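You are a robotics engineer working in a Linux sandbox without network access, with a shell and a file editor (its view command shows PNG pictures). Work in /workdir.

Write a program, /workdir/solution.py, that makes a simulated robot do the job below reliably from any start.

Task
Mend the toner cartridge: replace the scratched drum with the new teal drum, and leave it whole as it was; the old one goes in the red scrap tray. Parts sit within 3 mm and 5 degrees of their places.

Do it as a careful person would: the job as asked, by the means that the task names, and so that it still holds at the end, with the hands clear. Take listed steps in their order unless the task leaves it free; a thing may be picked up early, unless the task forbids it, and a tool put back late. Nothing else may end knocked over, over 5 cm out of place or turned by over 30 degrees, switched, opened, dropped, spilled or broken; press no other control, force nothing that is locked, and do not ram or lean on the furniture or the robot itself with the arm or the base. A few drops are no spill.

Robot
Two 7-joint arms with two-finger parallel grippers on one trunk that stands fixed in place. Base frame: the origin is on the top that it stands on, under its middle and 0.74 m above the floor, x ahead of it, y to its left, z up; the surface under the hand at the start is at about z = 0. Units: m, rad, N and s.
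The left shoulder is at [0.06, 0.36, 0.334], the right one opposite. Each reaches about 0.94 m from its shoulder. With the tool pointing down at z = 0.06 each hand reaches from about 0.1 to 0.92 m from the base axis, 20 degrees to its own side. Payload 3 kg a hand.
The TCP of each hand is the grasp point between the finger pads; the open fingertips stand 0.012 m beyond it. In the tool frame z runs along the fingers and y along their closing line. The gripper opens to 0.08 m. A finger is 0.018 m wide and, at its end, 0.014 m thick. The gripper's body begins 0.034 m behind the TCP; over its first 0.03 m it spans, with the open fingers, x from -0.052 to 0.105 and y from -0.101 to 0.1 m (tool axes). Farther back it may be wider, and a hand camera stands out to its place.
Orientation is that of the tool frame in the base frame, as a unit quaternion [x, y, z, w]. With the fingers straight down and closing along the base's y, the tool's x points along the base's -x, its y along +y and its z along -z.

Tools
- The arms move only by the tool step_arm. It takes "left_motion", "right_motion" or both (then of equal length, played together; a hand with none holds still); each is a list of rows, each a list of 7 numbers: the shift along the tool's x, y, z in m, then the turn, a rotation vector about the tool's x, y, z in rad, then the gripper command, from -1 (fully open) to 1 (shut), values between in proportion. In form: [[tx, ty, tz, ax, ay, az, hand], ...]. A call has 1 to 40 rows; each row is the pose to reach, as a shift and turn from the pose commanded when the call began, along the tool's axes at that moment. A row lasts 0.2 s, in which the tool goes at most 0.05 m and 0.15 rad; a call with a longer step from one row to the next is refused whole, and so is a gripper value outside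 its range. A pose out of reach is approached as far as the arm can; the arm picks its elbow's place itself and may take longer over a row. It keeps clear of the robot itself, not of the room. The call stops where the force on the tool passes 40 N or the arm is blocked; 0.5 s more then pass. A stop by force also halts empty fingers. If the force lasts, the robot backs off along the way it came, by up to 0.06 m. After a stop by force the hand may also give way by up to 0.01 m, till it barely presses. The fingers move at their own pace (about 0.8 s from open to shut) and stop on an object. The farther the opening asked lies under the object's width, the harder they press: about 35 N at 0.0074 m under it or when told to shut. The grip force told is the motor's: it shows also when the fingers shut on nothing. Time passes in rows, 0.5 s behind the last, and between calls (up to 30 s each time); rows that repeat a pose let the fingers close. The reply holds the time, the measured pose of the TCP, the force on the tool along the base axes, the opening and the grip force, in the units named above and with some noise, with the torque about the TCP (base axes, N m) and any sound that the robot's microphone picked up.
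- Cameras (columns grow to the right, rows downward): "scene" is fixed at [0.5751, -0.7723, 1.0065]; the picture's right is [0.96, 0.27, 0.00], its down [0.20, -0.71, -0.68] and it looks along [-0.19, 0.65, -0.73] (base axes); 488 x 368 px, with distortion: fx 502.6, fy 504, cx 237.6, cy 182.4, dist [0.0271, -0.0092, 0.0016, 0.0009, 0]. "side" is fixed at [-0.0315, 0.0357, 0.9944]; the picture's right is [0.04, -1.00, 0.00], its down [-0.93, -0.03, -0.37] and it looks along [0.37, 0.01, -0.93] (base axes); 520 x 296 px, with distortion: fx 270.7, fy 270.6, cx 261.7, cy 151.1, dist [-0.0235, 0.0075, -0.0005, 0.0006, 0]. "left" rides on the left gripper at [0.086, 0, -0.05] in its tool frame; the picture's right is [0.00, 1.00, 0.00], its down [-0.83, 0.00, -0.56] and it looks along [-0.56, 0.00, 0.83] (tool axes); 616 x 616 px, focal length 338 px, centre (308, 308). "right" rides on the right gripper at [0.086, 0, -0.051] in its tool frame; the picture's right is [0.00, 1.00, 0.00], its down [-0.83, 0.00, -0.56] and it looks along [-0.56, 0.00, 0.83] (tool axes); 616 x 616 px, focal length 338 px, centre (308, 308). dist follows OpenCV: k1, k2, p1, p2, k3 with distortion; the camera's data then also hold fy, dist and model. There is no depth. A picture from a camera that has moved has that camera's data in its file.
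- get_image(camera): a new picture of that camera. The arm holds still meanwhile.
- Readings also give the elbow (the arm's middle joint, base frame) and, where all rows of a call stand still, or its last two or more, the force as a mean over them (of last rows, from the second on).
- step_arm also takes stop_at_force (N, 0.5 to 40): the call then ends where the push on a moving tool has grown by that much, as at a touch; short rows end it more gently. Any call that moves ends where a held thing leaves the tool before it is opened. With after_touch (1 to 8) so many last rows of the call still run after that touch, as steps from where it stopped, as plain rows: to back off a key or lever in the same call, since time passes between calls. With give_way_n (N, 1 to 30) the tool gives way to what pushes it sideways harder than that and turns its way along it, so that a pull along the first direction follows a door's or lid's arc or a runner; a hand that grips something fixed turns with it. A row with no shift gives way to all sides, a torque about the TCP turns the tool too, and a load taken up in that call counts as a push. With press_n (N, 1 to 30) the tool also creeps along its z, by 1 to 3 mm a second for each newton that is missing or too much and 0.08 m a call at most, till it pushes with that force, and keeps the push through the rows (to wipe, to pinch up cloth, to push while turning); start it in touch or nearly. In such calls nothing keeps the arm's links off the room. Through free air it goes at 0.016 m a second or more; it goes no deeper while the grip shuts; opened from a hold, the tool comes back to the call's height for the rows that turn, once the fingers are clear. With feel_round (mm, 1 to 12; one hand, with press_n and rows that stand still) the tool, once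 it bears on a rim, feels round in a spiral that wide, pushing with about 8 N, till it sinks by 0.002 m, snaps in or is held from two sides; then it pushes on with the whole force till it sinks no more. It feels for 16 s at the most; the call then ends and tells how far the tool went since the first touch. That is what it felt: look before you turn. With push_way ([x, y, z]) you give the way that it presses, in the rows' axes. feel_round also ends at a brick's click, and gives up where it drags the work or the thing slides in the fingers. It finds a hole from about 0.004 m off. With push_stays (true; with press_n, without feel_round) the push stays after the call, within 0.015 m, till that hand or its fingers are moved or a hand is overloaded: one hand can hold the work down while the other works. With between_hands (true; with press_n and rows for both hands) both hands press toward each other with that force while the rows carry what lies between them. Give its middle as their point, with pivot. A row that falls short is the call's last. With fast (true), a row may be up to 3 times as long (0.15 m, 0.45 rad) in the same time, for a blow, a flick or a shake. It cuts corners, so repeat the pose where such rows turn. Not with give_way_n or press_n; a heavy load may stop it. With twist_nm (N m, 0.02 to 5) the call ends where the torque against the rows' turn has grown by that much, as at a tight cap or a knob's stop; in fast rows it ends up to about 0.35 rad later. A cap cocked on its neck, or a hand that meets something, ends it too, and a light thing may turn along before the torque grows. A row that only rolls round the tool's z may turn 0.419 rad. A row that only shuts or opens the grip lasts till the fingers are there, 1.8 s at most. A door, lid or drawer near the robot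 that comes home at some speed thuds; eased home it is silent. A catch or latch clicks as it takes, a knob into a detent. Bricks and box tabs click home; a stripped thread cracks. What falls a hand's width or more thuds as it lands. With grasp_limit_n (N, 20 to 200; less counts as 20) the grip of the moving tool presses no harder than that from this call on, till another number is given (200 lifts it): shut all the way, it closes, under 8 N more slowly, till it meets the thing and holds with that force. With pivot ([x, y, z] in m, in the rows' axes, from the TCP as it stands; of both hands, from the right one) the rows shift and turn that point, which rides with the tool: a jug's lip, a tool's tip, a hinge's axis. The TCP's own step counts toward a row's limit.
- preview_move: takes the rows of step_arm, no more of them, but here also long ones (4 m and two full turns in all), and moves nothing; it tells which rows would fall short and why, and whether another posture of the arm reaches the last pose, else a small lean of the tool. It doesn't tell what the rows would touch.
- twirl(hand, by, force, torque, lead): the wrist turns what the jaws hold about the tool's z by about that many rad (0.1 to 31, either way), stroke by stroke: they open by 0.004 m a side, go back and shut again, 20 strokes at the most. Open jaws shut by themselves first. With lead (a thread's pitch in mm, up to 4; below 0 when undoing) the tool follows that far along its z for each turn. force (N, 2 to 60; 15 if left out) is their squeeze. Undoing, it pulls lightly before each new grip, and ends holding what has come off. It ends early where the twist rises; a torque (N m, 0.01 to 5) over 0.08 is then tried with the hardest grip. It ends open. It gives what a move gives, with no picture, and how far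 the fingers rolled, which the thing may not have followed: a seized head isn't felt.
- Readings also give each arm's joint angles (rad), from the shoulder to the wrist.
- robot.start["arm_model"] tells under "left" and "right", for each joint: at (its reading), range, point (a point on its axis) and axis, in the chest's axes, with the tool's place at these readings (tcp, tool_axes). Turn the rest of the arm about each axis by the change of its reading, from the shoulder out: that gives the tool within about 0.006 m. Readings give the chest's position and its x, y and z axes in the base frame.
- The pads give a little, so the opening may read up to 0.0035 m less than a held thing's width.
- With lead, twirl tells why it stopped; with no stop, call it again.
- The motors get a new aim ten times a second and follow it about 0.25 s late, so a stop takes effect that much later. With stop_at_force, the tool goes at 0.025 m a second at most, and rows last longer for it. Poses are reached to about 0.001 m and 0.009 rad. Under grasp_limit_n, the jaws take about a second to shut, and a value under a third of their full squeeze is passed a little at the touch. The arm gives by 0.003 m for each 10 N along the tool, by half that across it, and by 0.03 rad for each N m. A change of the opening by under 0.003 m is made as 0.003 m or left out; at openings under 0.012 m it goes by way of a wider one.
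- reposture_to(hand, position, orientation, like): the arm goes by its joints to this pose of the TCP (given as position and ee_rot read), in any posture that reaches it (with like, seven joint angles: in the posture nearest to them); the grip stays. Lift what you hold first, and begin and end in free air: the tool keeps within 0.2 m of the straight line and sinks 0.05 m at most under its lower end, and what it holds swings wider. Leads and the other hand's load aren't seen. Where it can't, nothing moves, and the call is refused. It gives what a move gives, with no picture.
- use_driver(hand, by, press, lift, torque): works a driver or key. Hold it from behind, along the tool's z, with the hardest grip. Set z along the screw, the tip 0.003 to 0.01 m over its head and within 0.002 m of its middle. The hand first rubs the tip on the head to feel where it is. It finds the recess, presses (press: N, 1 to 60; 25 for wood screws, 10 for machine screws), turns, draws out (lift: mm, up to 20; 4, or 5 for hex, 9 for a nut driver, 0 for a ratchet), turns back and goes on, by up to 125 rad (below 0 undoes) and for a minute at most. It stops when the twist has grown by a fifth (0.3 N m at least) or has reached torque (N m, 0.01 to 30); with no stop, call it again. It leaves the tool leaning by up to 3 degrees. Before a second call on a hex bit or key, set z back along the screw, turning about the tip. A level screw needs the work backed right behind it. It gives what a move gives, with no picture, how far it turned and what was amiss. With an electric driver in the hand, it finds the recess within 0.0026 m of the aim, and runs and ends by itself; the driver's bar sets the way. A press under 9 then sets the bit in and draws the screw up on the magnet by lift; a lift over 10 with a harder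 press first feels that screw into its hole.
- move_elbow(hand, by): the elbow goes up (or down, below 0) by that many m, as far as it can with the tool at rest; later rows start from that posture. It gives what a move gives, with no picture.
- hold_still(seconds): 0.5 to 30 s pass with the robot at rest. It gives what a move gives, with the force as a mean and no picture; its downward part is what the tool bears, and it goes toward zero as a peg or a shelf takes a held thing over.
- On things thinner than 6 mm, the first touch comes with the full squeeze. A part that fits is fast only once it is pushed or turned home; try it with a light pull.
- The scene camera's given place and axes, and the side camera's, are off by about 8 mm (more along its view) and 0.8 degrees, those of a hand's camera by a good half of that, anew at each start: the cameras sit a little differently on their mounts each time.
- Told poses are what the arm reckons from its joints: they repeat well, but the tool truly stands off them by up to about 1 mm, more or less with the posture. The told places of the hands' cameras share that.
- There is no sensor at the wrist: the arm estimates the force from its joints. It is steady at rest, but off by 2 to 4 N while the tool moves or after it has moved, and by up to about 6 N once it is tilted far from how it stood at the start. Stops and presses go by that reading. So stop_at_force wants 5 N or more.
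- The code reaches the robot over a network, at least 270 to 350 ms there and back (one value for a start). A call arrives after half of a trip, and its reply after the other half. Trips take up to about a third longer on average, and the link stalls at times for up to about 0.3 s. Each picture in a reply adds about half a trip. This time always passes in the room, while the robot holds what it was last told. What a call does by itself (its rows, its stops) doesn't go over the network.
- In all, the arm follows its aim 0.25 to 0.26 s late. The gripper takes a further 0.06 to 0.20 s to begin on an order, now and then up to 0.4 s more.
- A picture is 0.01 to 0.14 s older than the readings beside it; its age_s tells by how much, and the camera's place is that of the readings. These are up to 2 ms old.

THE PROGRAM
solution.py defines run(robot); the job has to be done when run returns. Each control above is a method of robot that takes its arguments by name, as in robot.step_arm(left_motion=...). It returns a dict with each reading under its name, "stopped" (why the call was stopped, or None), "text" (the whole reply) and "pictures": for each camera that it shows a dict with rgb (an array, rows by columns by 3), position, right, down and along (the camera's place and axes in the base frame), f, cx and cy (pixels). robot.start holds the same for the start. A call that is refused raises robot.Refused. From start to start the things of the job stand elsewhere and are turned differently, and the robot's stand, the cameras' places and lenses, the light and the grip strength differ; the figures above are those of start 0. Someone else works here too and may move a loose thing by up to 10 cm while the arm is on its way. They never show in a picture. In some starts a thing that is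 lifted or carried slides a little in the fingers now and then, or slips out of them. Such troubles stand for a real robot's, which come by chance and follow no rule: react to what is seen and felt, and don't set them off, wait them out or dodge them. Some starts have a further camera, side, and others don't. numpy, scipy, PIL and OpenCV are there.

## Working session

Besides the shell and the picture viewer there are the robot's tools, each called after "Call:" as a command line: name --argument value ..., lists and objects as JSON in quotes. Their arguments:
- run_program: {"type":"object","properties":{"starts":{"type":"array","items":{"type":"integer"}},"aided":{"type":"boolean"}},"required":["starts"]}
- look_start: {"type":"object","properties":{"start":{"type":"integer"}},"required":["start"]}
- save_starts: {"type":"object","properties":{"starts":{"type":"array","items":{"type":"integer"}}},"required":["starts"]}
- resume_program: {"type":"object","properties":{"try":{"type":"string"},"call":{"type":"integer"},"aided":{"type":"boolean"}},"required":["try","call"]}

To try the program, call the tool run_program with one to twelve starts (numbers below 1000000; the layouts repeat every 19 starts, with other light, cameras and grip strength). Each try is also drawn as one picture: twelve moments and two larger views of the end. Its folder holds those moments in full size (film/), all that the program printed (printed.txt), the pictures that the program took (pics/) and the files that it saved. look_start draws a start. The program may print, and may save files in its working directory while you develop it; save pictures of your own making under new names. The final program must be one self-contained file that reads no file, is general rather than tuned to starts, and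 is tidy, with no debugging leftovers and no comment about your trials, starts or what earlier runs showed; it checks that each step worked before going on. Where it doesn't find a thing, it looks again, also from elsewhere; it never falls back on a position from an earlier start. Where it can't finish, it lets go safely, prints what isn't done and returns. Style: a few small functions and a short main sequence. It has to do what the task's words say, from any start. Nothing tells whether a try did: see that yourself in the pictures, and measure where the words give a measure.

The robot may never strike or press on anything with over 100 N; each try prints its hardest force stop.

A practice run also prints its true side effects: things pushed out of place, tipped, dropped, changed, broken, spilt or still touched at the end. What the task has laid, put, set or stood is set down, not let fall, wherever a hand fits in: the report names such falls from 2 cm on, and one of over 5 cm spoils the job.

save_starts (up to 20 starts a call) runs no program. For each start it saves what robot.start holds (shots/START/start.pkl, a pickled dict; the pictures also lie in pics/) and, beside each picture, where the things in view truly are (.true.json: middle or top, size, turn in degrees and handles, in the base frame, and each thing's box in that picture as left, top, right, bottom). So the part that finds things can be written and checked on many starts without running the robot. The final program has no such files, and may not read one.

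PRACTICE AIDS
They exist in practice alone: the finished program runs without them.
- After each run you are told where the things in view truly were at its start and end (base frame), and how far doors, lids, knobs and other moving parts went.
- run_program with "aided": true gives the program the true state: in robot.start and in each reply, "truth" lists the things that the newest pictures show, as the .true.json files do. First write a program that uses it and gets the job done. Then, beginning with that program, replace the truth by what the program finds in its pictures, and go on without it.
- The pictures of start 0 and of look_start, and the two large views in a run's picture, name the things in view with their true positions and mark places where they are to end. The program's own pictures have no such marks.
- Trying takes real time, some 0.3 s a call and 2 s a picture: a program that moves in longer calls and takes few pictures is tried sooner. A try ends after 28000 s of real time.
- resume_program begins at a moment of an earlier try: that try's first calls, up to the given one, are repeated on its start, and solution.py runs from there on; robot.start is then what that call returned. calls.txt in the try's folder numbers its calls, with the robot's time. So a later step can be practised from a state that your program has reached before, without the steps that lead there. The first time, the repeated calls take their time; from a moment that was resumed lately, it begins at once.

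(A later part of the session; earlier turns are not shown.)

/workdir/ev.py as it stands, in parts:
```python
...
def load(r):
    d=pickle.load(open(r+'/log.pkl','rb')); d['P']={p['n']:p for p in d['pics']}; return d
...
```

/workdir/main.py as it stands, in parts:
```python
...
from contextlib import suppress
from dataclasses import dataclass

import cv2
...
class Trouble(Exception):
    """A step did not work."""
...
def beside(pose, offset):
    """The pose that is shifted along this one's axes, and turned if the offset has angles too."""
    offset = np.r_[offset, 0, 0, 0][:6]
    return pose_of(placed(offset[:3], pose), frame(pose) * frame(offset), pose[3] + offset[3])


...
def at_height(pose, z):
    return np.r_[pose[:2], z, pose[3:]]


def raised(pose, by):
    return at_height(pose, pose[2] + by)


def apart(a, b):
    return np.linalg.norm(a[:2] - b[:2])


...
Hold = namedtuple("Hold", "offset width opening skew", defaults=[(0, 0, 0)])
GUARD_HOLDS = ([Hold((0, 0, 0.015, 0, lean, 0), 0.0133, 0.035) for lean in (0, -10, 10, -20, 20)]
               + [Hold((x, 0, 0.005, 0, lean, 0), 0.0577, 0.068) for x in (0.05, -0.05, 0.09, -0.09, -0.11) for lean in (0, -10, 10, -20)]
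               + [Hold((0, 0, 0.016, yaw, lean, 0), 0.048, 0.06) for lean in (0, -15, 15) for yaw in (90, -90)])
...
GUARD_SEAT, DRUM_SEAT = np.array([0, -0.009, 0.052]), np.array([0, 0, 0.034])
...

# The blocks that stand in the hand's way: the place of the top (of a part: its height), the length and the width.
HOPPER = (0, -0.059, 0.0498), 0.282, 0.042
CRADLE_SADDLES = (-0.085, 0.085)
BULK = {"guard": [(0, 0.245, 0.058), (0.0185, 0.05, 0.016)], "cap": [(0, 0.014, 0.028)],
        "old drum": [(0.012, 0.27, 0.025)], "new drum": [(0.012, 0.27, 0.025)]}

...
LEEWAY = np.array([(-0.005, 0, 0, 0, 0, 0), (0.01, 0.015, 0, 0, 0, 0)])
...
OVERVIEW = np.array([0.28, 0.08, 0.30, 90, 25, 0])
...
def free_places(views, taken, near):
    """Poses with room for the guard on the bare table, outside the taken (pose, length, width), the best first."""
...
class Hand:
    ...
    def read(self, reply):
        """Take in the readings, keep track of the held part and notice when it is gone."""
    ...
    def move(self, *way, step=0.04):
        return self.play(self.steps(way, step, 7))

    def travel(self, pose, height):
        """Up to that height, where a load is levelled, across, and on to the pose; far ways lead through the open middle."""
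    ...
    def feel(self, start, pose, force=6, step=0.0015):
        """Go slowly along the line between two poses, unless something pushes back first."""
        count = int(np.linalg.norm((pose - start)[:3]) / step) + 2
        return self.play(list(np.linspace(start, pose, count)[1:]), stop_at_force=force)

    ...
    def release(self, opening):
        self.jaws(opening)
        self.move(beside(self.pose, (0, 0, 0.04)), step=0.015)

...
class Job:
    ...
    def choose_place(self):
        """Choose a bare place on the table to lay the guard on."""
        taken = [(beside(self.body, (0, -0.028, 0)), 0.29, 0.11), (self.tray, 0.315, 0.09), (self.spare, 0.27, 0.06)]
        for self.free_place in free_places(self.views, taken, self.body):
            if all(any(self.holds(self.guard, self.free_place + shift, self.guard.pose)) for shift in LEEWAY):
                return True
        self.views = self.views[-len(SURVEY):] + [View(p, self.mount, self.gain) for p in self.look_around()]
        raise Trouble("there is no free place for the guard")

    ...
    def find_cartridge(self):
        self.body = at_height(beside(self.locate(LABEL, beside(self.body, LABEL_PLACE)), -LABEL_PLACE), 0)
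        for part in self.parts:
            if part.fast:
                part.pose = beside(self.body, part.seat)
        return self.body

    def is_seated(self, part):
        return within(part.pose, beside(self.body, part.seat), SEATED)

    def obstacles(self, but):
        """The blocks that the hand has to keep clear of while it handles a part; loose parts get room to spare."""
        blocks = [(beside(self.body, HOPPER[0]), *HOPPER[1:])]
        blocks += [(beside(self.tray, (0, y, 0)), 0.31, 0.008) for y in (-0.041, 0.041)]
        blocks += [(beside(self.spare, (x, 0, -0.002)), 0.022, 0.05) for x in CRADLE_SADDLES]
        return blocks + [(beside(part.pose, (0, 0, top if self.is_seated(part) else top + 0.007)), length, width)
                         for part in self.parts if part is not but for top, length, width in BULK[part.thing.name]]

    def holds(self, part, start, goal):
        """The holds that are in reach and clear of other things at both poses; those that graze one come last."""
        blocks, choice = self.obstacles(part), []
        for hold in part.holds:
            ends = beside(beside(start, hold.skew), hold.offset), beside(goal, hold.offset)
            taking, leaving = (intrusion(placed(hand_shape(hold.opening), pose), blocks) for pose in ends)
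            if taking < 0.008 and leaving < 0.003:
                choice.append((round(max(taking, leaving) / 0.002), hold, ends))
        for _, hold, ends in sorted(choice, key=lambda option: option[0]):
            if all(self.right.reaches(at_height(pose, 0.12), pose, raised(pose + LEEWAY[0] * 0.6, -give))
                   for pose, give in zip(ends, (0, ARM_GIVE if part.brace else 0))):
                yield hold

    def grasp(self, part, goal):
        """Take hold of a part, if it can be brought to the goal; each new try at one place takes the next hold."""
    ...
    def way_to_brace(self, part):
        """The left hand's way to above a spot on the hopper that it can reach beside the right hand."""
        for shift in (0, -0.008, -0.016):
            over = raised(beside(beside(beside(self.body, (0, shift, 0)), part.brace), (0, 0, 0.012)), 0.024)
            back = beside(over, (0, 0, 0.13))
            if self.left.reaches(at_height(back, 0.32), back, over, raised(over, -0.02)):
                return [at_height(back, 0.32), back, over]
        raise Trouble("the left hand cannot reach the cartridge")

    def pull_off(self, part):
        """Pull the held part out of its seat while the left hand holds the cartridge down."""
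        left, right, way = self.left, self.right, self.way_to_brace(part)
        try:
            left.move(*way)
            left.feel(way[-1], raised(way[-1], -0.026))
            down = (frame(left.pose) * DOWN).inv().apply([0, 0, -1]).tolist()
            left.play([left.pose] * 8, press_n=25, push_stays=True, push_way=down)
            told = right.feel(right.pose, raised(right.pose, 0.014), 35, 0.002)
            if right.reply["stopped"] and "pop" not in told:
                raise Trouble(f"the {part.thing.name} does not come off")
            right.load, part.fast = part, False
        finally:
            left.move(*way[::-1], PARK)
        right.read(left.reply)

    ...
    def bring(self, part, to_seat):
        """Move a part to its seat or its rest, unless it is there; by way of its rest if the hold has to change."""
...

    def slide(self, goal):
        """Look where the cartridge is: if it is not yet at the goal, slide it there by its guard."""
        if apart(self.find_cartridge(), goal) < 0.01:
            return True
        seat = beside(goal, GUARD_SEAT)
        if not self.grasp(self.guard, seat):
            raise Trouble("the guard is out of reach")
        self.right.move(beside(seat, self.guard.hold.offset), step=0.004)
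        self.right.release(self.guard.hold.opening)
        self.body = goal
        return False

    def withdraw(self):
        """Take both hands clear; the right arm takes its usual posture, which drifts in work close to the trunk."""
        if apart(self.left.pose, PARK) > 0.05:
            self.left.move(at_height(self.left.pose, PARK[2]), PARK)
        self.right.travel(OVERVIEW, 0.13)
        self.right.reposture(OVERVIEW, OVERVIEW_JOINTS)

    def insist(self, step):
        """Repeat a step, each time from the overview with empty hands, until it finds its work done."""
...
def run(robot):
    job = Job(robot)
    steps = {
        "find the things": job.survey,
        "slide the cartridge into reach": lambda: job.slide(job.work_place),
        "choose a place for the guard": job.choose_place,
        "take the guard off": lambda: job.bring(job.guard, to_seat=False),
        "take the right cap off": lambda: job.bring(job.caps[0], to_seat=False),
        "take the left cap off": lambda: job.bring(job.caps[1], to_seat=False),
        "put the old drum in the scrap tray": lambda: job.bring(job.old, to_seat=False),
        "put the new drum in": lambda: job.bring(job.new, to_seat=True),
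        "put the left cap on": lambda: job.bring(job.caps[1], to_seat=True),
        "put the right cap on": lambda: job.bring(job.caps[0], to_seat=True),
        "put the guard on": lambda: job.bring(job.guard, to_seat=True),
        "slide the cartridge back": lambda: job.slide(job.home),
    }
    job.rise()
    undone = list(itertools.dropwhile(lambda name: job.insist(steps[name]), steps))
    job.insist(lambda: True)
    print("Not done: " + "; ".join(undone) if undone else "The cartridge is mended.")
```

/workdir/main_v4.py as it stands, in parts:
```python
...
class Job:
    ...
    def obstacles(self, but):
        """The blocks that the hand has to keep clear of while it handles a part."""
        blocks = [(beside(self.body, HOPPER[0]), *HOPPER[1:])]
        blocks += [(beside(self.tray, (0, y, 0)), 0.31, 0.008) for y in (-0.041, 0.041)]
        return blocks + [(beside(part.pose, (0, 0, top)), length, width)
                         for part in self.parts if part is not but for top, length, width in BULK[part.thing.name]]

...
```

```bash
cd /workdir && grep -l "x=0.113" runs/*/printed.txt; cat $(grep -l "x=0.113" runs/*/printed.txt | head -1); python3 - <<'E'
import json,glob
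for s in (1,6,2,5,10,17,12,14):
    T={}
    for f in glob.glob(f'shots/{s}/**/*.true.json',recursive=True):
        d=json.load(open(f))
        for t in (d if isinstance(d,list) else d.get('things',d.get('truth',[]))):
            T[t['name']]=t
    print(s,{k[:14]:(v.get('centre') or v.get('top'),v.get('yaw')) for k,v in T.items() if k in('drum cradle','refilled toner cartridge','key drying rack','new teal drum','red scrap tray')})
E
```

```text
runs/034_start1/printed.txt
left y=0.16..0.28
x=0.098   0:####.........  -6:######....... -12:######.......
x=0.113   0:######.......  -6:######....... -12:#######......
x=0.148   0:########.....  -6:########..... -12:#########....
x=0.198   0:#########....  -6:##########... -12:##########...
right y=-0.12..-0.02
x=0.098 -12:...........  -6:......##...   0:...#..##...   6:#######....  12:#######....
x=0.113 -12:.......#...  -6:.....####..   0:..##.###...   6:########...  12:########...
x=0.148 -12:....#######  -6:...########   0:.##.#######   6:###########  12:###########
x=0.198 -12:..#########  -6:###########   0:#.#########   6:###########  12:###########
1 {'new teal drum': ([0.242, 0.133, 0.026], -96.0), 'red scrap tray': ([0.338, 0.09, 0.015], -90.0)}
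6 {'new teal drum': ([0.23, 0.029, 0.026], -93.0), 'red scrap tray': ([0.338, 0.09, 0.015], -90.0), 'drum cradle': ([0.23, 0.029, 0.012], -93.0), 'refilled toner': ([0.126, 0.09, 0.025], -90.0)}
2 {'new teal drum': ([0.323, 0.107, 0.026], -90.0), 'red scrap tray': ([0.438, 0.09, 0.015], -90.0), 'drum cradle': ([0.323, 0.107, 0.012], -90.0), 'key drying rac': ([0.296, -0.2, 0.007], -90.0)}
5 {'new teal drum': ([0.277, 0.048, 0.026], -90.0), 'red scrap tray': ([0.388, 0.09, 0.015], -90.0), 'drum cradle': ([0.277, 0.048, 0.012], -90.0), 'refilled toner': ([0.177, 0.09, 0.025], -90.0), 'key drying rac': ([0.246, -0.2, 0.007], -90.0)}
10 {'new teal drum': ([0.335, 0.1, 0.026], -96.0), 'red scrap tray': ([0.438, 0.14, 0.015], -90.0), 'drum cradle': ([0.335, 0.1, 0.012], -96.0), 'key drying rac': ([0.296, -0.15, 0.007], -90.0)}
17 {'new teal drum': ([0.347, 0.127, 0.026], -89.0), 'red scrap tray': ([0.438, 0.14, 0.015], -90.0), 'drum cradle': ([0.347, 0.127, 0.012], -89.0), 'refilled toner': ([0.226, 0.14, 0.025], -90.0)}
12 {'new teal drum': ([0.279, -0.025, 0.026], -94.0), 'red scrap tray': ([0.388, 0.04, 0.015], -90.0), 'key drying rac': ([0.246, -0.25, 0.007], -90.0), 'drum cradle': ([0.279, -0.025, 0.012], -94.0)}
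14 {'new teal drum': ([0.275, 0.048, 0.026], -92.0), 'red scrap tray': ([0.388, 0.04, 0.015], -90.0), 'drum cradle': ([0.275, 0.048, 0.012], -92.0)}
```

```bash
cd /workdir && python3 lg.py runs/044_start210 | grep -v "look\|withdra" | cut -c1-170 | awk 'NR<=400' | grep -v "reaches ow" | cut -c1-130 | tail -130
```

```text
134 155s bring>pull_of>move L [162.2 137.9  81.8] e[-0.6 -0.9  0.9] o0.0 F[ 3 -1  1] 
135 158s bring>pull_of>feel L [162.5 137.9  67.3] e[ 0.5 -0.7 11.4] o0.0 F[ 2 -3  2] STOP in row 13  O[97. 26. 34.] -90/15
136 161s bring>pull_of L [162.7 138.1  66.9] e[ 0.2  0.2 -0.4] o0.0 F[-2 -5 25] 
137 163s bring>pull_of>feel R [105.8  26.3  82.5] e[-0.3  0.2  0.1] o47.5 F[ 0  2 -2] heard: pop  G[106.  26.  71.] -90/0
138 168s bring>pull_of>move L [496.6 398.5 449.3] e[-3.5 -1.5 -0.7] o0.0 F[-1 -1  0]  G[107.  26.  70.] -90/0
139 175s bring>set_dow>hover>travel>move R [315.3 419.8  54.8] e[0.3 0.1 0.4] o47.5 F[-2  2 -4]  G[316. 421.  45.] 0/0
140 176s bring>set_dow>hover>move R [315.4 420.   44.7] e[0.4 0.3 0.3] o47.5 F[-1  1 -2]  G[316. 422.  35.] 0/0
141 180s bring>set_dow>feel R [315.4 419.2  25.1] e[ 0.4 -0.5  5.1] o47.5 F[-2  2 -1] STOP in row 17  G[316. 421.  15.] 0/0
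142 182s bring>release>jaws R [315.6 419.1  25.2] e[ 0.2 -0.1  0.1] o60.2 F[-2  1 -1] 
143 184s bring>release>move R [315.  408.5  63.7] e[-0.9 -0.1 -0.1] o60.5 F[-1  1 -1] 
157 bring>grasp>holds>reaches OK
158 bring>grasp>holds>reaches OK
159 224s bring>grasp>hover>travel>move R [  98.3 -109.4   88.7] e[ 0.1  0.1 -0.2] o32.4 F[-1  2  0] 
160 226s bring>grasp>hover>move R [  97.8 -109.7   79. ] e[-0.4 -0.2  0.1] o32.4 F[-1  1 -1] 
161 228s bring>grasp>feel R [  98.6 -111.3   57. ] e[ 0.4  0.5 -0. ] o32.4 F[ 0  2 -1] 
162 230s bring>grasp>jaws R [  98.5 -111.4   56.9] e[-0.1 -0.1 -0.1] o25.1 F[ 0  2 -1]  C[ 97. 159.  46.] -89/0 C[ 101. -107.   46
163 bring>pull_of>way_to_>reaches OK
164 235s bring>pull_of>move L [154.   60.1  80.6] e[-0.8 -0.9  0.6] o0.0 F[ 1 -1  1] 
165 239s bring>pull_of>feel L [155.5  60.2  66.5] e[1.1 0.4 9.9] o0.0 F[ 0 -1  2] STOP in row 14 
166 241s bring>pull_of L [155.6  60.1  66. ] e[ 0.1 -0.1 -0.5] o0.0 F[-4 -3 27] 
167 244s bring>pull_of>feel R [  98.6 -111.6   70.4] e[ 0.2 -0.2 -0.4] o25.1 F[-1  1 -2] heard: pop  C[ 101. -107.   60.] -89/0
168 249s bring>pull_of>move L [497.7 401.7 444.9] e[-2.1  0.7 -4.5] o0.0 F[-2 -2  0] 
169 250s bring>set_dow>hover>travel>move R [160.2 -78.6  98.4] e[ 1.  -0.5  0.5] o25.1 F[-1  1 -2]  C[162. -75.  88.] -89/0
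170 252s bring>set_dow>hover>move R [157.7 -77.8  88.1] e[-1.5  0.3  0.2] o25.1 F[ 0  0 -1]  C[160. -74.  77.] -89/0
171 255s bring>set_dow>feel R [159.4 -77.7  69.8] e[0.2 0.4 6.3] o25.1 F[0 1 1] STOP in row 15  C[162. -74.  59.] -90/0
172 257s bring>release>jaws R [159.5 -77.7  69.8] e[0.1 0.  0. ] o32.1 F[-1  1 -2] 
173 259s bring>release>move R [159.1 -73.4 109.9] e[-0.7  0.2  0.3] o32.1 F[ 0  2 -2] 
186 bring>grasp>holds>reaches OK
187 bring>grasp>holds>reaches OK
188 282s bring>grasp>hover>travel>move R [ 97.6 160.6  89.2] e[0.3 0.3 0.2] o32.1 F[-1  1 -2] 
189 284s bring>grasp>hover>move R [ 97.5 160.7  79.3] e[0.2 0.4 0.3] o32.1 F[-1  2 -1] 
190 286s bring>grasp>feel R [ 97.  160.2  57. ] e[-0.3 -0.1 -0. ] o32.1 F[0 1 0] 
191 288s bring>grasp>jaws R [ 96.8 160.1  56.7] e[-0.2 -0.1 -0.3] o25.1 F[0 0 0] 
192 bring>pull_of>way_to_>reaches OK
193 294s bring>pull_of>move L [158.7  -4.5  79. ] e[-0.3  0.3 -0.3] o0.0 F[0 0 0] 
194 297s bring>pull_of>feel L [159.   -4.8  67.2] e[ 0.9 -0.  12.2] o0.0 F[ 1 -1  2] STOP in row 12 
195 299s bring>pull_of L [159.1  -5.   66.7] e[ 0.1 -0.2 -0.5] o0.0 F[ 0  4 25] 
196 301s bring>pull_of>feel R [ 97.3 160.5  70.6] e[0.4 0.4 0. ] o25.1 F[-1  0 -2] heard: pop  C[ 97. 159.  60.] -89/0
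197 308s bring>pull_of>move L [498.1 402.5 442.2] e[-1.9  2.5 -7.8] o0.0 F[-2  1  2] 
198 309s bring>set_dow>hover>travel>move R [157.7 127.4  98. ] e[-1.2 -0.5  0.3] o25.1 F[ 0  2 -2]  C[158. 126.  87.] -89/0
199 310s bring>set_dow>hover>move R [159.6 128.4  88.2] e[0.7 0.5 0.5] o25.1 F[-1  1  0]  C[160. 127.  78.] -89/0
200 315s bring>set_dow>feel R [159.1 127.8  69.5] e[ 0.2 -0.1  6.2] o25.1 F[0 1 0] STOP in row 16  C[160. 126.  59.] -89/0
201 316s bring>release>jaws R [159.1 127.8  69.5] e[0. 0. 0.] o32.1 F[ 0  1 -2]  C[159. 126.  59.] -90/0
202 318s bring>release>move R [159.  128.  109.1] e[-0.1 -0.  -0.4] o32.1 F[-1  1 -3] 
234 bring>grasp>holds>reaches OK
235 bring>grasp>holds>reaches OK
236 349s bring>grasp>hover>travel>move R [88.5 74.1 69.2] e[-0.1  0.1 -0.6] o31.3 F[-1  3  0] 
237 350s bring>grasp>hover>move R [89.1 73.4 60. ] e[ 0.5 -0.6  0.2] o31.3 F[ 0  2 -1] 
238 353s bring>grasp>feel R [95.9 74.3 39.8] e[-0.2  0.2  0.6] o31.3 F[0 2 2]  C[160. 126.  59.] -90/0
239 354s bring>grasp>jaws R [95.8 74.3 39.8] e[-0.1  0.   0. ] o22.7 F[-1  3 -1]  C[159. 126.  59.] -89/0
240 356s bring>lift>move R [96.6 74.4 64.3] e[ 0.8  0.1 -0.5] o22.7 F[ 0  2 -2]  C[161. -74.  59.] -90/0 O[99. 26. 58.] -89/14
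241 360s bring>set_dow>hover>travel>move R [333.9 138.   51.3] e[ 0.4 -0.5  0.7] o22.7 F[-1  2 -2]  O[334.  90.  45.] -90/5
242 361s bring>set_dow>hover>move R [332.6 138.7  40.5] e[-0.9  0.2 -0.1] o22.7 F[-2  0 -2]  O[333.  91.  35.] -91/6
243 365s bring>set_dow>feel R [333.8 138.3  22.3] e[ 0.3 -0.2  6.1] o22.7 F[ 0  0 -1] STOP in row 15  O[334.  91.  17.] -90/6
244 367s bring>release>jaws R [333.7 138.3  22.3] e[-0.1  0.   0. ] o30.5 F[-1  1 -2]  O[330.  90.  17.] -90/8
245 368s bring>release>move R [333.3 138.1  62.2] e[-0.3 -0.1 -0.1] o30.5 F[-1  2 -2]  O[316.  90.  17.] -91/68
266 bring>grasp>holds>reaches OK
268 bring>grasp>holds>reaches OK
270 bring>grasp>holds>reaches OK
272 bring>grasp>holds>reaches OK
274 bring>grasp>holds>reaches OK
276 bring>grasp>holds>reaches OK
278 bring>grasp>holds>reaches OK
280 bring>grasp>holds>reaches OK
281 bring>grasp>holds>reaches OK
282 402s bring>grasp>hover>travel>move R [246.2 181.7  63.8] e[-1.5  0.8 -0.2] o31.3 F[-1  1  0] 
283 403s bring>grasp>hover>move R [248.6 180.9  53.8] e[ 0.9 -0.  -0.2] o31.3 F[ 0  2 -1] 
284 405s bring>grasp>feel R [247.5 181.2  32.5] e[-0.2  0.3  0.5] o31.3 F[-2  1  0] 
285 407s bring>grasp>jaws R [247.6 181.2  32.7] e[0.1 0.  0.2] o22.7 F[-1  1  0]  N[243. 133.  26.] -96/0 K[243. 133.  12.] -96/0
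286 409s bring>lift>move R [246.8 180.7  58. ] e[-0.8 -0.5  0.3] o22.7 F[-1  2 -2]  N[242. 132.  52.] -96/0
287 412s bring>push_ho>set_dow>hover>travel>move R [97.6 74.8 67.9] e[-0.4  0.3 -0.3] o22.7 F[-1  1 -2]  N[98. 26. 62.] -90/0
288 413s bring>push_ho>set_dow>hover>move R [98.4 74.6 58.7] e[0.4 0.1 0.5] o22.7 F[ 0  2 -1]  N[100.  26.  52.] -89/0
289 417s bring>push_ho>set_dow>feel R [98.2 74.6 40.2] e[0.2 0.1 6.4] o22.7 F[ 0  1 -1] STOP in row 14  N[99. 26. 34.] -89/1 C[160
290 419s bring>release>jaws R [98.1 74.6 40.2] e[-0.1  0.   0. ] o30.8 F[-1  1  0] 
291 420s bring>release>move R [98.  74.2 80. ] e[ 0.1 -0.5 -0.2] o30.8 F[ 0  1 -1] 
312 bring>grasp>holds>reaches OK
313 bring>grasp>holds>reaches OK
314 451s bring>grasp>hover>travel>move R [160.2 127.2 101.5] e[-0.2 -0.2  0.3] o32.4 F[0 1 1] 
315 452s bring>grasp>hover>move R [160.6 127.6  90.9] e[ 0.2  0.2 -0.3] o32.4 F[ 0  2 -1] 
316 454s bring>grasp>feel R [160.  127.7  69.6] e[-0.4  0.3  0.4] o32.4 F[-1  1  0] 
317 456s bring>grasp>jaws R [160.  127.6  69.6] e[ 0.  -0.1  0. ] o25.1 F[-1  1  0]  C[161. 126.  59.] -90/0
318 458s bring>lift>move R [159.9 127.2  94.4] e[-0.1 -0.4 -0.2] o25.1 F[ 0  3 -2]  C[160. 126.  84.] -90/0
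319 460s bring>push_ho>set_dow>hover>travel>move R [ 96.7 160.6  85.1] e[-0.4  0.3 -0.3] o25.1 F[0 1 0]  C[ 97. 160.  75.] -90/0
320 461s bring>push_ho>set_dow>hover>move R [ 97.8 160.6  75.5] e[0.7 0.3 0.1] o25.1 F[-1  2 -1]  C[ 98. 160.  65.] -90/0
321 466s bring>push_ho>set_dow>feel R [ 97.2 160.4  56.6] e[ 0.1  0.1 15.2] o25.1 F[-1  2  0] heard: snap STOP in row 22  C[ 97. 1
322 468s bring>release>jaws R [ 97.2 160.4  56.6] e[0. 0. 0.] o32.1 F[-1  2 -1] 
323 469s bring>release>move R [ 97.2 159.4  97.1] e[-0.1 -1.   0.5] o32.1 F[-1  2 -1] 
334 bring>grasp>holds>reaches OK
335 bring>grasp>holds>reaches OK
336 487s bring>grasp>hover>travel>move R [162.3 -75.  100.8] e[ 0.5  0.7 -0.4] o31.9 F[-2  2  0] 
337 489s bring>grasp>hover>move R [161.6 -76.1  91.1] e[-0.2 -0.4 -0.1] o31.9 F[0 1 0] 
338 491s bring>grasp>feel R [162.  -77.4  69.9] e[0.1 0.6 0.5] o31.9 F[-1  1 -1] 
339 493s bring>grasp>jaws R [162.2 -77.7  68.9] e[ 0.2 -0.3 -1. ] o25.1 F[-1  0 -1]  C[163. -73.  59.] -89/0
340 495s bring>lift>move R [161.6 -78.4  94.5] e[-0.6 -0.7  0.6] o25.1 F[-1  1 -2]  C[162. -74.  85.] -89/0
341 498s bring>push_ho>set_dow>hover>travel>move R [ 100.9 -110.5   84.3] e[ 0.4  0.4 -0.2] o25.1 F[ 0  0 -2]  C[ 103. -107.   75.
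342 499s bring>push_ho>set_dow>hover>move R [ 100.  -110.5   74.7] e[-0.5  0.4  0.2] o25.1 F[0 1 0]  C[ 102. -107.   65.] -89/0
343 502s bring>push_ho>set_dow>feel R [ 101.7 -110.8   59.9] e[ 1.2  0.1 19.4] o25.1 F[-1  2  0] STOP in row 14  C[ 104. -107.   5
344 504s bring>push_ho>set_dow>hover>travel>move R [ 100.5 -109.4   84.3] e[-0.  -0.5 -0.2] o25.1 F[-1  0 -1]  C[ 103. -106.   75.
345 505s bring>push_ho>set_dow>hover>move R [  99.9 -109.6   74.9] e[-0.6 -0.7  0.4] o25.1 F[-1  2  0]  C[ 102. -106.   65.] -90/2
346 509s bring>push_ho>set_dow>feel R [ 101.6 -109.2   59.5] e[ 1.1 -0.3 19. ] o25.1 F[-1  0  6] STOP in row 13  C[ 98. 159.  46.]
347 510s bring>push_ho>set_dow>hover>travel>move R [  99.6 -112.6   84.3] e[-1.   0.3 -0.2] o25.1 F[ 0  2 -2]  C[ 102. -109.   75.
348 512s bring>push_ho>set_dow>hover>move R [ 100.3 -112.7   75.1] e[-0.3  0.2  0.6] o25.1 F[ 0  1 -1]  C[ 103. -109.   66.] -90/2
349 515s bring>push_ho>set_dow>feel R [ 101.5 -112.1   60. ] e[ 0.9  0.8 19.5] o25.1 F[0 0 4] STOP in row 13  C[ 104. -109.   51.]
350 517s bring>push_ho>set_dow>hover>travel>move R [  97.7 -111.9   84.1] e[-0.3 -0.9 -0.4] o25.1 F[ 0  1 -1]  C[ 100. -108.   75.
351 518s bring>push_ho>set_dow>hover>move R [  97.3 -111.1   74.5] e[-0.7 -0.1 -0. ] o25.1 F[ 0  1 -1]  C[ 100. -107.   65.] -89/3
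352 522s bring>push_ho>set_dow>feel R [  98.4 -110.7   55.9] e[ 0.4  0.3 15.4] o25.1 F[ 0  2 -3] heard: snap STOP in row 15  N[99.
353 524s bring>release>jaws R [  98.4 -110.7   55.9] e[0. 0. 0.] o32.1 F[ 0  1 -1]  N[97. 25. 34.] -90/15 C[ 97. 158.  46.] -90/0 
354 525s bring>release>move R [  97.8 -106.7   95.3] e[-0.5 -0.5 -0.4] o32.1 F[ 0  1 -2] 
373 bring>grasp>holds>reaches OK
375 bring>grasp>holds>reaches OK
376 bring>grasp>holds>reaches OK
377 563s bring>grasp>hover>travel>move R [318.3 414.5  56.3] e[ 1.3 -0.2 -1.2] o59.9 F[-2  1 -1] 
378 565s bring>grasp>hover>move R [316.7 414.4  47.5] e[-0.3 -0.3 -0. ] o59.9 F[-3  1 -2] 
379 567s bring>grasp>feel R [317.3 420.7  26.6] e[0.2 0.3 0.3] o59.9 F[-1  2 -1] 
380 569s bring>grasp>jaws R [317.1 420.7  26.4] e[-0.2  0.  -0.2] o47.3 F[-1  2  0]  G[318. 421.  15.] -1/0
381 571s bring>lift>move R [317.4 420.6  51.8] e[ 0.3 -0.1  0.4] o47.3 F[-2  1 -2]  G[318. 421.  40.] -1/0
382 578s bring>push_ho>set_dow>hover>travel>move R [106.6  22.5  94.8] e[ 0.  -1.2 -1.3] o47.3 F[1 2 0]  G[107.  22.  81.] -89/1
383 579s bring>push_ho>set_dow>hover>move R [106.6  24.   87.2] e[0.  0.3 1.1] o47.3 F[-1  2 -1]  G[107.  24.  74.] -90/0
384 584s bring>push_ho>set_dow>feel R [106.5  24.5  70.1] e[-0.1  0.8 18. ] o47.3 F[0 2 2] heard: snap STOP in row 18  N[97. 24. 3
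385 585s bring>release>jaws R [106.5  24.5  70.1] e[0. 0. 0.] o60.2 F[0 2 0]  G[106.  24.  57.] -90/0
386 587s bring>release>move R [ 96.3  24.2 108.7] e[ 0.1 -0.3 -0. ] o60.2 F[-1  2 -2] 
397 slide>grasp>holds>reaches OK
398 slide>grasp>holds>reaches OK
399 604s slide>grasp>hover>travel>move R [105.1  29.3  97.5] e[-1.1 -0.8 -0.2] o34.8 F[-1  2 -1] 
400 605s slide>grasp>hover>move R [106.9  30.9  87.7] e[0.7 0.8 0. ] o34.8 F[0 1 0] 
401 608s slide>grasp>feel R [106.   22.9  68.7] e[-0.2  0.3  1.7] o34.8 F[-1  3  6] 
402 610s slide>grasp>jaws R [106.2  22.9  68.8] e[0.2 0.  0.1] o13.2 F[-1  4  6] 
403 614s slide>move R [107.7  87.5  68.8] e[ 0.8 -1.1 -0. ] o13.2 F[ 2 -3  7]  N[98. 89. 34.] -90/15 C[ 99. 222.  46.] -90/0 C[ 98
404 617s slide>release>jaws R [107.7  87.6  68.8] e[0.  0.1 0. ] o35.4 F[ 2  0 -1] 
405 618s slide>release>move R [107.6  93.4  82.1] e[ -0.   -7.9 -24.3] o35.4 F[ 0  0 -2] 
```

```bash
cd /workdir && cat fp.py; for r in 044_start210 044_start215 044_start229 044_start248 044_start234 044_start253 044_start214 044_start219 042_start202 042_start207 042_start204; do echo $r; python3 lg.py runs/$r | grep "bring>grasp>jaws\|set_dow>feel" | head -2 | cut -c1-150; done
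```

```text
import sys,pickle
exec(open('main.py').read())
np.set_printoptions(precision=3,suppress=True)
ims=[]
for r in sys.argv[1:]:
    d=pickle.load(open(f'runs/{r}/log.pkl','rb'))
    views=[View(p,d['mount'],d['gain']) for p in d['pics'][:6]]
    L=d['looks']; n0=[e['n'] for e in d['log'] if 'pull_off' in e['stack']][0]
    body=at_height(beside([l for l in L if l['thing']=='cartridge' and l['pics'][0]<n0][-1]['true'],-LABEL_PLACE),0)
    spare=[l for l in L if l['thing']=='new drum'][0]['true']; tray=patches(views,TRAY)[0]
    taken=[(beside(body,(0,-0.028,0)),0.29,0.11),(tray,0.315,0.09),(spare,0.27,0.06)]
    P=free_places(views,taken,body)
    used=[e['right_position'] for e in d['log'] if e['stack'].endswith('set_down>feel')][0]
    print(r,'used',used,[tuple(np.round(p[[0,1,3]],3).tolist()) for p in P[:6]])
    im=np.clip(views[5].colours(np.dstack([MAP,0*MAP[...,0]]))*.5+views[1].colours(np.dstack([MAP,0*MAP[...,0]]))*.5,0,255).astype(np.uint8)
    im[bare_table(views,0)]//=np.array([2,1,2],np.uint8); im=np.ascontiguousarray(im)
    for p,c in zip(P[:3],((255,255,0),(255,128,0),(255,0,0))):
        cv2.polylines(im,[cv2.convexHull(((placed(GUARD.shape,p)[:,:2]-MAP_CORNER)/MAP_CELL).astype(np.int32))],True,c,2)
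    cv2.circle(im,tuple(((np.array(used[:2])-MAP_CORNER)/MAP_CELL).astype(int).tolist()),8,(255,255,255),-1)
    cv2.putText(im,r,(5,30),0,1,(255,255,0),2); ims.append(cv2.resize(im,None,fx=.5,fy=.5,interpolation=cv2.INTER_AREA))
while len(ims)%4: ims.append(ims[0]*0)
cv2.imwrite('view/m.png',np.vstack([np.hstack(ims[i:i+4]) for i in range(0,len(ims),4)])[...,::-1])
044_start210
132 150s bring>grasp>jaws R [106.3  26.3  68.4] e[-0.1  0.3  0. ] o47.5 F[0 1 4]  C[ 97. 159.  46.] -90/0 C[  99. -107.   46.] -90/0 G[107.  26.  57.]
141 180s bring>set_dow>feel R [315.4 419.2  25.1] e[ 0.4 -0.5  5.1] o47.5 F[-2  2 -1] STOP in row 17  G[316. 421.  15.] 0/0
044_start215
105 141s bring>grasp>jaws R [106.9  29.7  68.9] e[0.4 0.3 0.1] o47.5 F[ 1 -3  6]  B[127.  29.  25.] -90/0
133 186s bring>grasp>jaws R [106.6  31.7  68.8] e[-0.1  0.2  0. ] o47.5 F[1 1 4]  C[ 98. 164.  46.] -90/0 C[  96. -102.   46.] -90/0 G[106.  31.  57.]
044_start229
108 126s bring>grasp>jaws R [110.5  44.9  68.4] e[0.  0.2 0.1] o13.6 F[2 0 2]  C[104. 180.  46.] -91/0 C[ 99. -86.  46.] -91/0 G[110.  47.  57.] -91/0
117 154s bring>set_dow>feel R [295.  410.6  26.3] e[-0.1  0.8  6.3] o13.6 F[1 0 0] STOP in row 16  G[294. 412.  15.] -60/0
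044_start248
165 159s bring>grasp>jaws R [106.2  29.4  68.4] e[-0.1 -0.1  0.1] o47.5 F[-2  2  1]  C[ 98. 162.  46.] -90/0 C[  98. -104.   46.] -90/0 G[107.  29.  5
174 188s bring>set_dow>feel R [265.7 410.3  26.2] e[0.6 0.3 6.2] o47.5 F[0 2 2] STOP in row 16  G[266. 410.  15.] -60/0
044_start234
102 138s bring>grasp>jaws R [107.6  28.8  68.1] e[ 0.  -0.2  0.1] o47.5 F[2 0 1] 
111 166s bring>set_dow>feel R [229.2 330.7  31.8] e[-0.8  0.7 12.1] o47.2 F[ 0 -2  1] STOP in row 13  G[229. 331.  15.] -90/0
044_start253
98 136s bring>grasp>jaws R [106.7  30.1  67.8] e[ 0.3 -0.2  0.1] o47.3 F[-2 -2  0] 
107 164s bring>set_dow>feel R [230.8 331.1  24.7] e[0.2 1.1 5.3] o47.3 F[-2 -1  2] STOP in row 17  G[232. 332.  15.] -90/0
044_start214
71 114s bring>grasp>jaws R [154.6  46.2  67.1] e[0.  0.  0.1] o13.3 F[1 0 0]  C[145. 179.  46.] -90/0 C[145. -87.  46.] -90/0 G[154.  46.  57.] -90/0
80 140s bring>set_dow>feel R [295.9 340.7  24.9] e[0.9 0.4 6.2] o13.3 F[0 0 1] STOP in row 16  G[295. 340.  15.] -90/0
044_start219
71 117s bring>grasp>jaws R [205.   96.2  67.3] e[0. 0. 0.] o13.3 F[1 0 2]  C[196. -37.  46.] -90/0 G[205.  96.  57.] -90/0 O[196.  96.  34.] -90/15
80 142s bring>set_dow>feel R [105.9 100.9  25.4] e[0.9 0.6 6.5] o13.3 F[0 0 3] STOP in row 15  G[106. 100.  15.] -90/0
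042_start202
54 88s bring>grasp>jaws R [156.5  38.9  67.6] e[ 0.2 -0.1  0.2] o13.4 F[1 0 2]  C[147. 173.  46.] -90/0 C[147. -93.  46.] -90/0 G[156.  40.  57.] -90/
63 113s bring>set_dow>feel R [281.1 270.1  25.7] e[1.1 0.2 6.5] o13.4 F[0 0 3] STOP in row 14  G[281. 271.  15.] -90/0
042_start207
71 109s bring>grasp>jaws R [203.9  95.8  67.4] e[ 0.1 -0.1  0.1] o13.5 F[-1  0  2]  C[194. 228.  46.] -90/0 C[194. -38.  46.] -90/0 G[203.  95.  57.] 
80 134s bring>set_dow>feel R [105.  100.8  25.3] e[0.  0.8 6.3] o13.5 F[-2  1  1] STOP in row 15  G[104. 100.  15.] -90/0
042_start204
54 93s bring>grasp>jaws R [156.2  40.8  67.5] e[-0.6 -0.1  0.2] o13.5 F[2 0 0]  C[147. 173.  46.] -90/0 C[147. -93.  46.] -90/0 G[156.  40.  57.] -90/
63 120s bring>set_dow>feel R [285.3 340.6  25.7] e[0.3 0.5 6.6] o13.5 F[0 0 1] STOP in row 16  G[284. 340.  15.] -105/0
```

```bash
cd /workdir && python3 fp.py 044_start210 044_start215 044_start229 044_start248 044_start234 044_start253 044_start214 042_start204
```

```text
044_start210 used [0.3154, 0.4192, 0.0251] [(0.315, 0.42, 180.0)]
044_start215 used [0.2301, 0.3313, 0.0256] [(0.23, 0.33, 90.0), (0.22, 0.36, 90.0), (0.245, 0.35, 90.0), (0.26, 0.33, 75.0), (0.235, 0.38, 90.0), (0.21, 0.39, 90.0)]
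044_start229 used [0.295, 0.4106, 0.0263] [(0.205, 0.41, 90.0), (0.26, 0.4, 120.0), (0.285, 0.41, 135.0), (0.28, 0.38, 135.0), (0.315, 0.42, 180.0)]
044_start248 used [0.2657, 0.4103, 0.0262] [(0.21, 0.42, 90.0), (0.29, 0.42, 90.0), (0.24, 0.42, 75.0), (0.32, 0.42, 90.0), (0.265, 0.41, 120.0), (0.22, 0.39, 75.0)]
044_start234 used [0.2292, 0.3307, 0.0318] [(0.23, 0.33, 90.0), (0.22, 0.36, 90.0), (0.245, 0.35, 90.0), (0.26, 0.33, 75.0), (0.235, 0.38, 90.0), (0.21, 0.39, 90.0)]
044_start253 used [0.2308, 0.3311, 0.0247] [(0.23, 0.33, 90.0), (0.22, 0.36, 90.0), (0.245, 0.37, 90.0), (0.26, 0.33, 75.0), (0.21, 0.39, 90.0), (0.235, 0.4, 90.0)]
044_start214 used [0.2959, 0.3407, 0.0249] [(0.295, 0.34, 90.0), (0.325, 0.34, 75.0), (0.27, 0.33, 105.0), (0.32, 0.39, 180.0), (0.34, 0.41, 180.0), (0.3, 0.31, 180.0)]
042_start204 used [0.2853, 0.3406, 0.0257] [(0.305, 0.34, 90.0), (0.26, 0.34, 75.0), (0.32, 0.36, 90.0), (0.28, 0.36, 75.0), (0.205, 0.35, 90.0), (0.235, 0.35, 105.0)]
```

View /workdir/view/m.png

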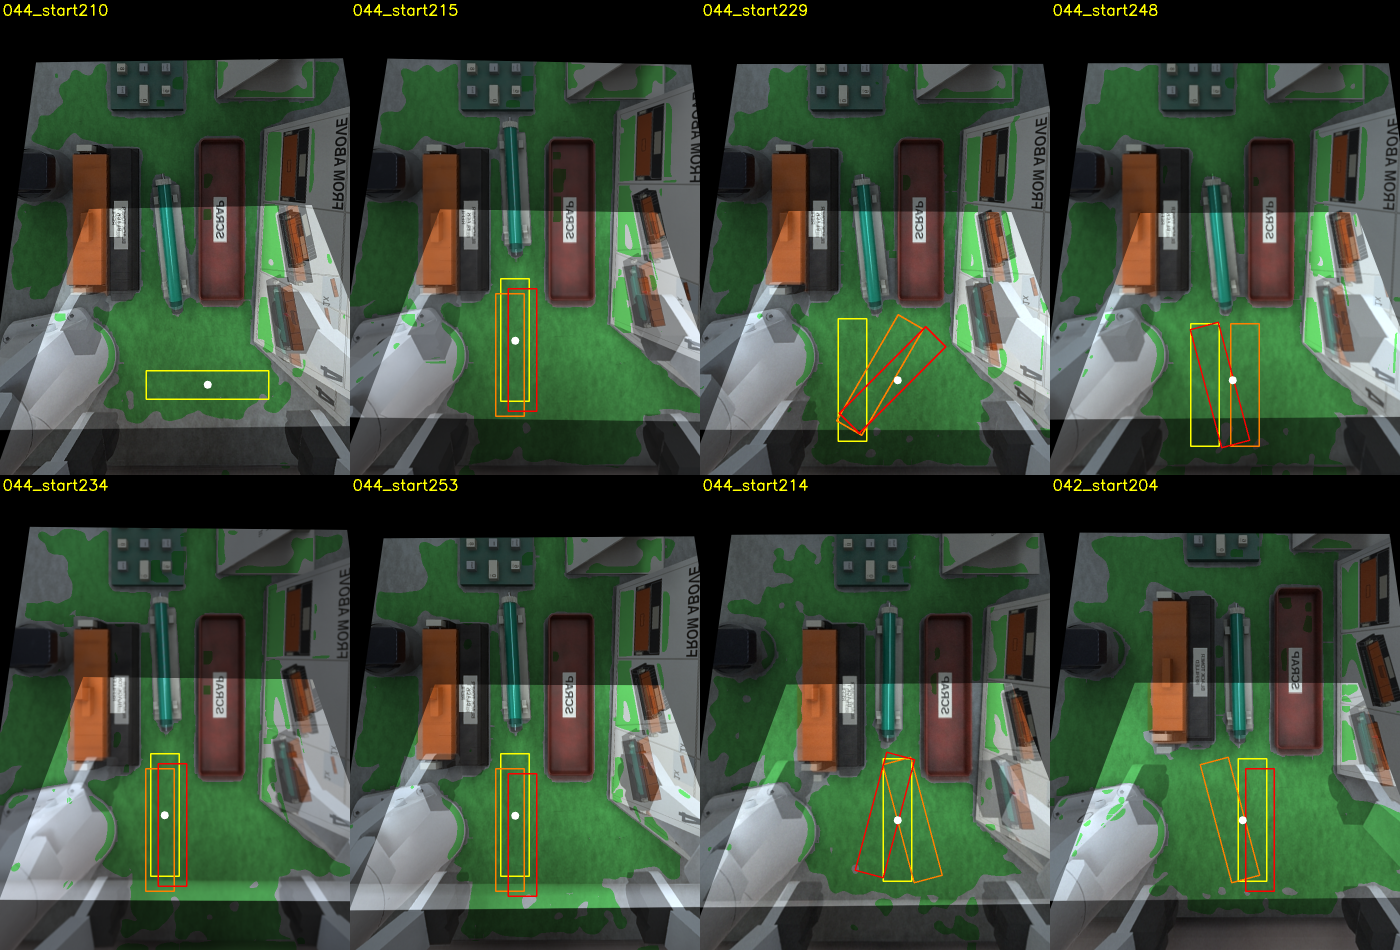

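```bash
cd /workdir && python3 - <<'E'
s=open('main.py').read()
def rep(a,b):
    global s
    assert s.count(a)==1,(s.count(a),a)
    s=s.replace(a,b)
rep("from dataclasses import dataclass\n","from dataclasses import dataclass, replace\n")
rep('''GUARD_HOLDS = ([Hold((0, 0, 0.015, 0, lean, 0), 0.0133, 0.035) for lean in (0, -10, 10, -20, 20)]
               + [Hold''','''TAB_HOLDS = [Hold((0, 0, 0.015, 0, lean, 0), 0.0133, 0.035) for lean in (0, -10, 10, -20, 20)]
GUARD_HOLDS = (TAB_HOLDS
               + [Hold''')
rep('''        """Choose a bare place on the table to lay the guard on."""
        taken = [(beside(self.body, (0, -0.028, 0)), 0.29, 0.11), (self.tray, 0.315, 0.09), (self.spare, 0.27, 0.06)]
        for self.free_place in free_places(self.views, taken, self.body):
            if all(any(self.holds(self.guard, self.free_place + shift, self.guard.pose)) for shift in LEEWAY):
                return True
''','''        """Choose a bare place on the table to lay the guard on, if possible one where its tab is well in reach."""
        taken = [(beside(body, (0, -0.028, 0)), 0.29, 0.11) for body in (self.home, self.work_place)]
        places = free_places(self.views, taken + [(self.tray, 0.315, 0.09), (self.spare, 0.27, 0.06)], self.home)
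        for holds, self.free_place in itertools.product((TAB_HOLDS[:2], GUARD_HOLDS), places):
            guard = replace(self.guard, holds=holds)
            if all(any(self.holds(guard, self.free_place + shift, guard.pose)) for shift in LEEWAY):
                return True
''')
rep('''        """The blocks that the hand has to keep clear of while it handles a part; loose parts get room to spare."""''',
    '''        """The blocks that the hand has to keep clear of while it handles a part."""''')
rep('''        return blocks + [(beside(part.pose, (0, 0, top if self.is_seated(part) else top + 0.007)), length, width)
                         for part in self.parts if part is not but for top, length, width in BULK[part.thing.name]]
''','''        loose = [part for part in self.parts if part is not but and not self.is_seated(part)]
        return blocks + [(beside(part.pose, (0, 0, top)), *size) for part in loose for top, *size in BULK[part.thing.name]]
''')
rep('''# The blocks that stand in the hand's way: the place of the top (of a part: its height), the length and the width.''',
    '''# The blocks that stand in the hand's way: the place of the top (of a part: its height and some more), the length and the width.''')
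rep('''BULK = {"guard": [(0, 0.245, 0.058), (0.0185, 0.05, 0.016)], "cap": [(0, 0.014, 0.028)],
        "old drum": [(0.012, 0.27, 0.025)], "new drum": [(0.012, 0.27, 0.025)]}''',
'''BULK = {"guard": [(0.007, 0.245, 0.058), (0.0255, 0.05, 0.016)], "cap": [(0.007, 0.014, 0.028)],
        "old drum": [(0.019, 0.27, 0.025)], "new drum": [(0.019, 0.27, 0.025)]}''')
rep("if taking < 0.008 and leaving < 0.003:","if taking < (0.003 if part.fast else 0.008) and leaving < 0.003:")
rep('''        """The left hand's way to above a spot on the hopper that it can reach beside the right hand."""''',
    '''        """A pose above a spot on the hopper that the left hand can reach beside the right one, and the way toward it."""''')
rep('''                return [at_height(back, 0.32), back, over]
''','''                return over, [at_height(back, 0.32), back]
''')
rep('''        left, right, way = self.left, self.right, self.way_to_brace(part)
        try:
            left.move(*way)
            left.feel(way[-1], raised(way[-1], -0.026))
''','''        left, right, (over, way) = self.left, self.right, self.way_to_brace(part)
        try:
            left.move(*way)
            left.feel(way[-1], over, 15, 0.005)
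            if left.reply["stopped"]:
                raise Trouble("something is in the left hand's way")
            way.append(over)
            left.feel(over, raised(over, -0.026))
''')
a=s.index("    def slide(self, goal):"); b=s.index("    def withdraw(self):")
s=s[:a]+'''    def slide(self, drum, goal):
        """Look where the cartridge is: if it is not yet at the goal, slide it there by the drum that its caps hold."""
        drum.fast = True
        if apart(self.find_cartridge(), goal) < 0.01:
            return True
        if not self.grasp(drum, beside(goal, DRUM_SEAT)):
            raise Trouble("the cartridge is out of reach")
        self.right.move(self.right.pose + goal - self.body, step=0.004)
        self.right.release(drum.hold.opening)
        self.body = goal
        return False

'''+s[b:]
rep('''        self.right.travel(OVERVIEW, 0.13)
        self.right.reposture''','''        self.right.travel(OVERVIEW, 0.13)
        if apart(self.right.pose, OVERVIEW) > 0.02:
            self.right.move(OVERVIEW)
        self.right.reposture''')
rep('''        "slide the cartridge into reach": lambda: job.slide(job.work_place),
''','')
rep('''        "take the right cap off"''','''        "slide the cartridge into reach": lambda: job.slide(job.old, job.work_place),
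        "take the right cap off"''')
rep('''        "put the guard on": lambda: job.bring(job.guard, to_seat=True),
        "slide the cartridge back": lambda: job.slide(job.home),
''','''        "slide the cartridge back": lambda: job.slide(job.new, job.home),
        "put the guard on": lambda: job.bring(job.guard, to_seat=True),
''')
open('main.py','w').write(s)
E
python3 tg.py; (cat main.py dev.py; echo "_FALLBACK=False") > solution.py
```

```text
guard off 11 [((0, 0, 0.015, 0, 0, 0), (0, 0, 0)), ((0, 0, 0.015, 0, -10, 0), (0, 0, 0)), ((0, 0, 0.015, 0, 10, 0), (0, 0, 0))]
cap off 5 [((-0.003, 0, 0.002, 0, 6, 0), (0, 0, 0)), ((-0.003, 0, 0.002, 0, 12, 0), (0, 0, 0)), ((-0.003, 0, 0.002, 0, 0, 0), (0, 0, 0))]
cap off 5 [((0.003, 0, 0.002, 0, 0, 0), (0, 0, 0)), ((0.003, 0, 0.002, 0, -6, 0), (0, 0, 0)), ((0.003, 0, 0.002, 0, -12, 0), (0, 0, 0))]
old drum off 36 [((0, 0, 0.0055), (0, 0, 0, 0, 0, 0)), ((0.025, 0, 0.0055), (0, 0, 0, 0, 0, 0)), ((-0.025, 0, 0.0055), (0, 0, 0, 0, 0, 0))]
new -0.025 12 [((0.025, 0, 0.0055), (0, 0, 0, 0, 0, 0)), ((0.025, 0, 0.0055), (0, 0.003, 0, 0, 0, 0)), ((0.025, 0, 0.0055), (0, -0.003, 0, 0, 0, 0))]
new 0.0 12 [((0, 0, 0.0055), (0, 0, 0, 0, 0, 0)), ((0.025, 0, 0.0055), (0, 0, 0, 0, 0, 0)), ((0, 0, 0.0055), (0, 0.003, 0, 0, 0, 0))]
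new 0.1 15 [((-0.025, 0, 0.0055), (0, 0, 0, 0, 0, 0)), ((-0.05, 0, 0.0055), (0, 0, 0, 0, 0, 0)), ((-0.025, 0, 0.0055), (0, 0.003, 0, 0, 0, 0))]
new 0.116 17 [((-0.05, 0, 0.0055), (0, 0, 0, 0, 0, 0)), ((-0.05, 0, 0.0055), (0, 0.003, 0, 0, 0, 0)), ((-0.05, 0, 0.0055), (0, -0.003, 0, 0, 0, 0))]
new in cavity 10 [((-0.025, 0, 0.0055), (0, 0, 0, 0, 0, -30)), ((-0.05, 0, 0.0055), (0, 0, 0, 0, 0, -30)), ((-0.07, 0, 0.0055), (0, 0, 0, 0, 0, -30))]
new behind 0 []
new drum on 0 []
cap on 5 [((0.003, 0, 0.002, 0, 0, 0), (0, 0, 0)), ((0.003, 0, 0.002, 0, -6, 0), (0, 0, 0)), ((0.003, 0, 0.002, 0, -12, 0), (0, 0, 0))]
cap on 5 [((-0.003, 0, 0.002, 0, 6, 0), (0, 0, 0)), ((-0.003, 0, 0.002, 0, 12, 0), (0, 0, 0)), ((-0.003, 0, 0.002, 0, 0, 0), (0, 0, 0))]
guard on 11 [((0, 0, 0.015, 0, 0, 0), (0, 0, 0)), ((0, 0, 0.015, 0, -10, 0), (0, 0, 0)), ((0, 0, 0.015, 0, 10, 0), (0, 0, 0))]
fetch 31 [((0, 0, 0.015, 0, 0, 0), (0, 0, 0)), ((0, 0, 0.015, 0, -10, 0), (0, 0, 0)), ((0, 0, 0.015, 0, 10, 0), (0, 0, 0))]
```

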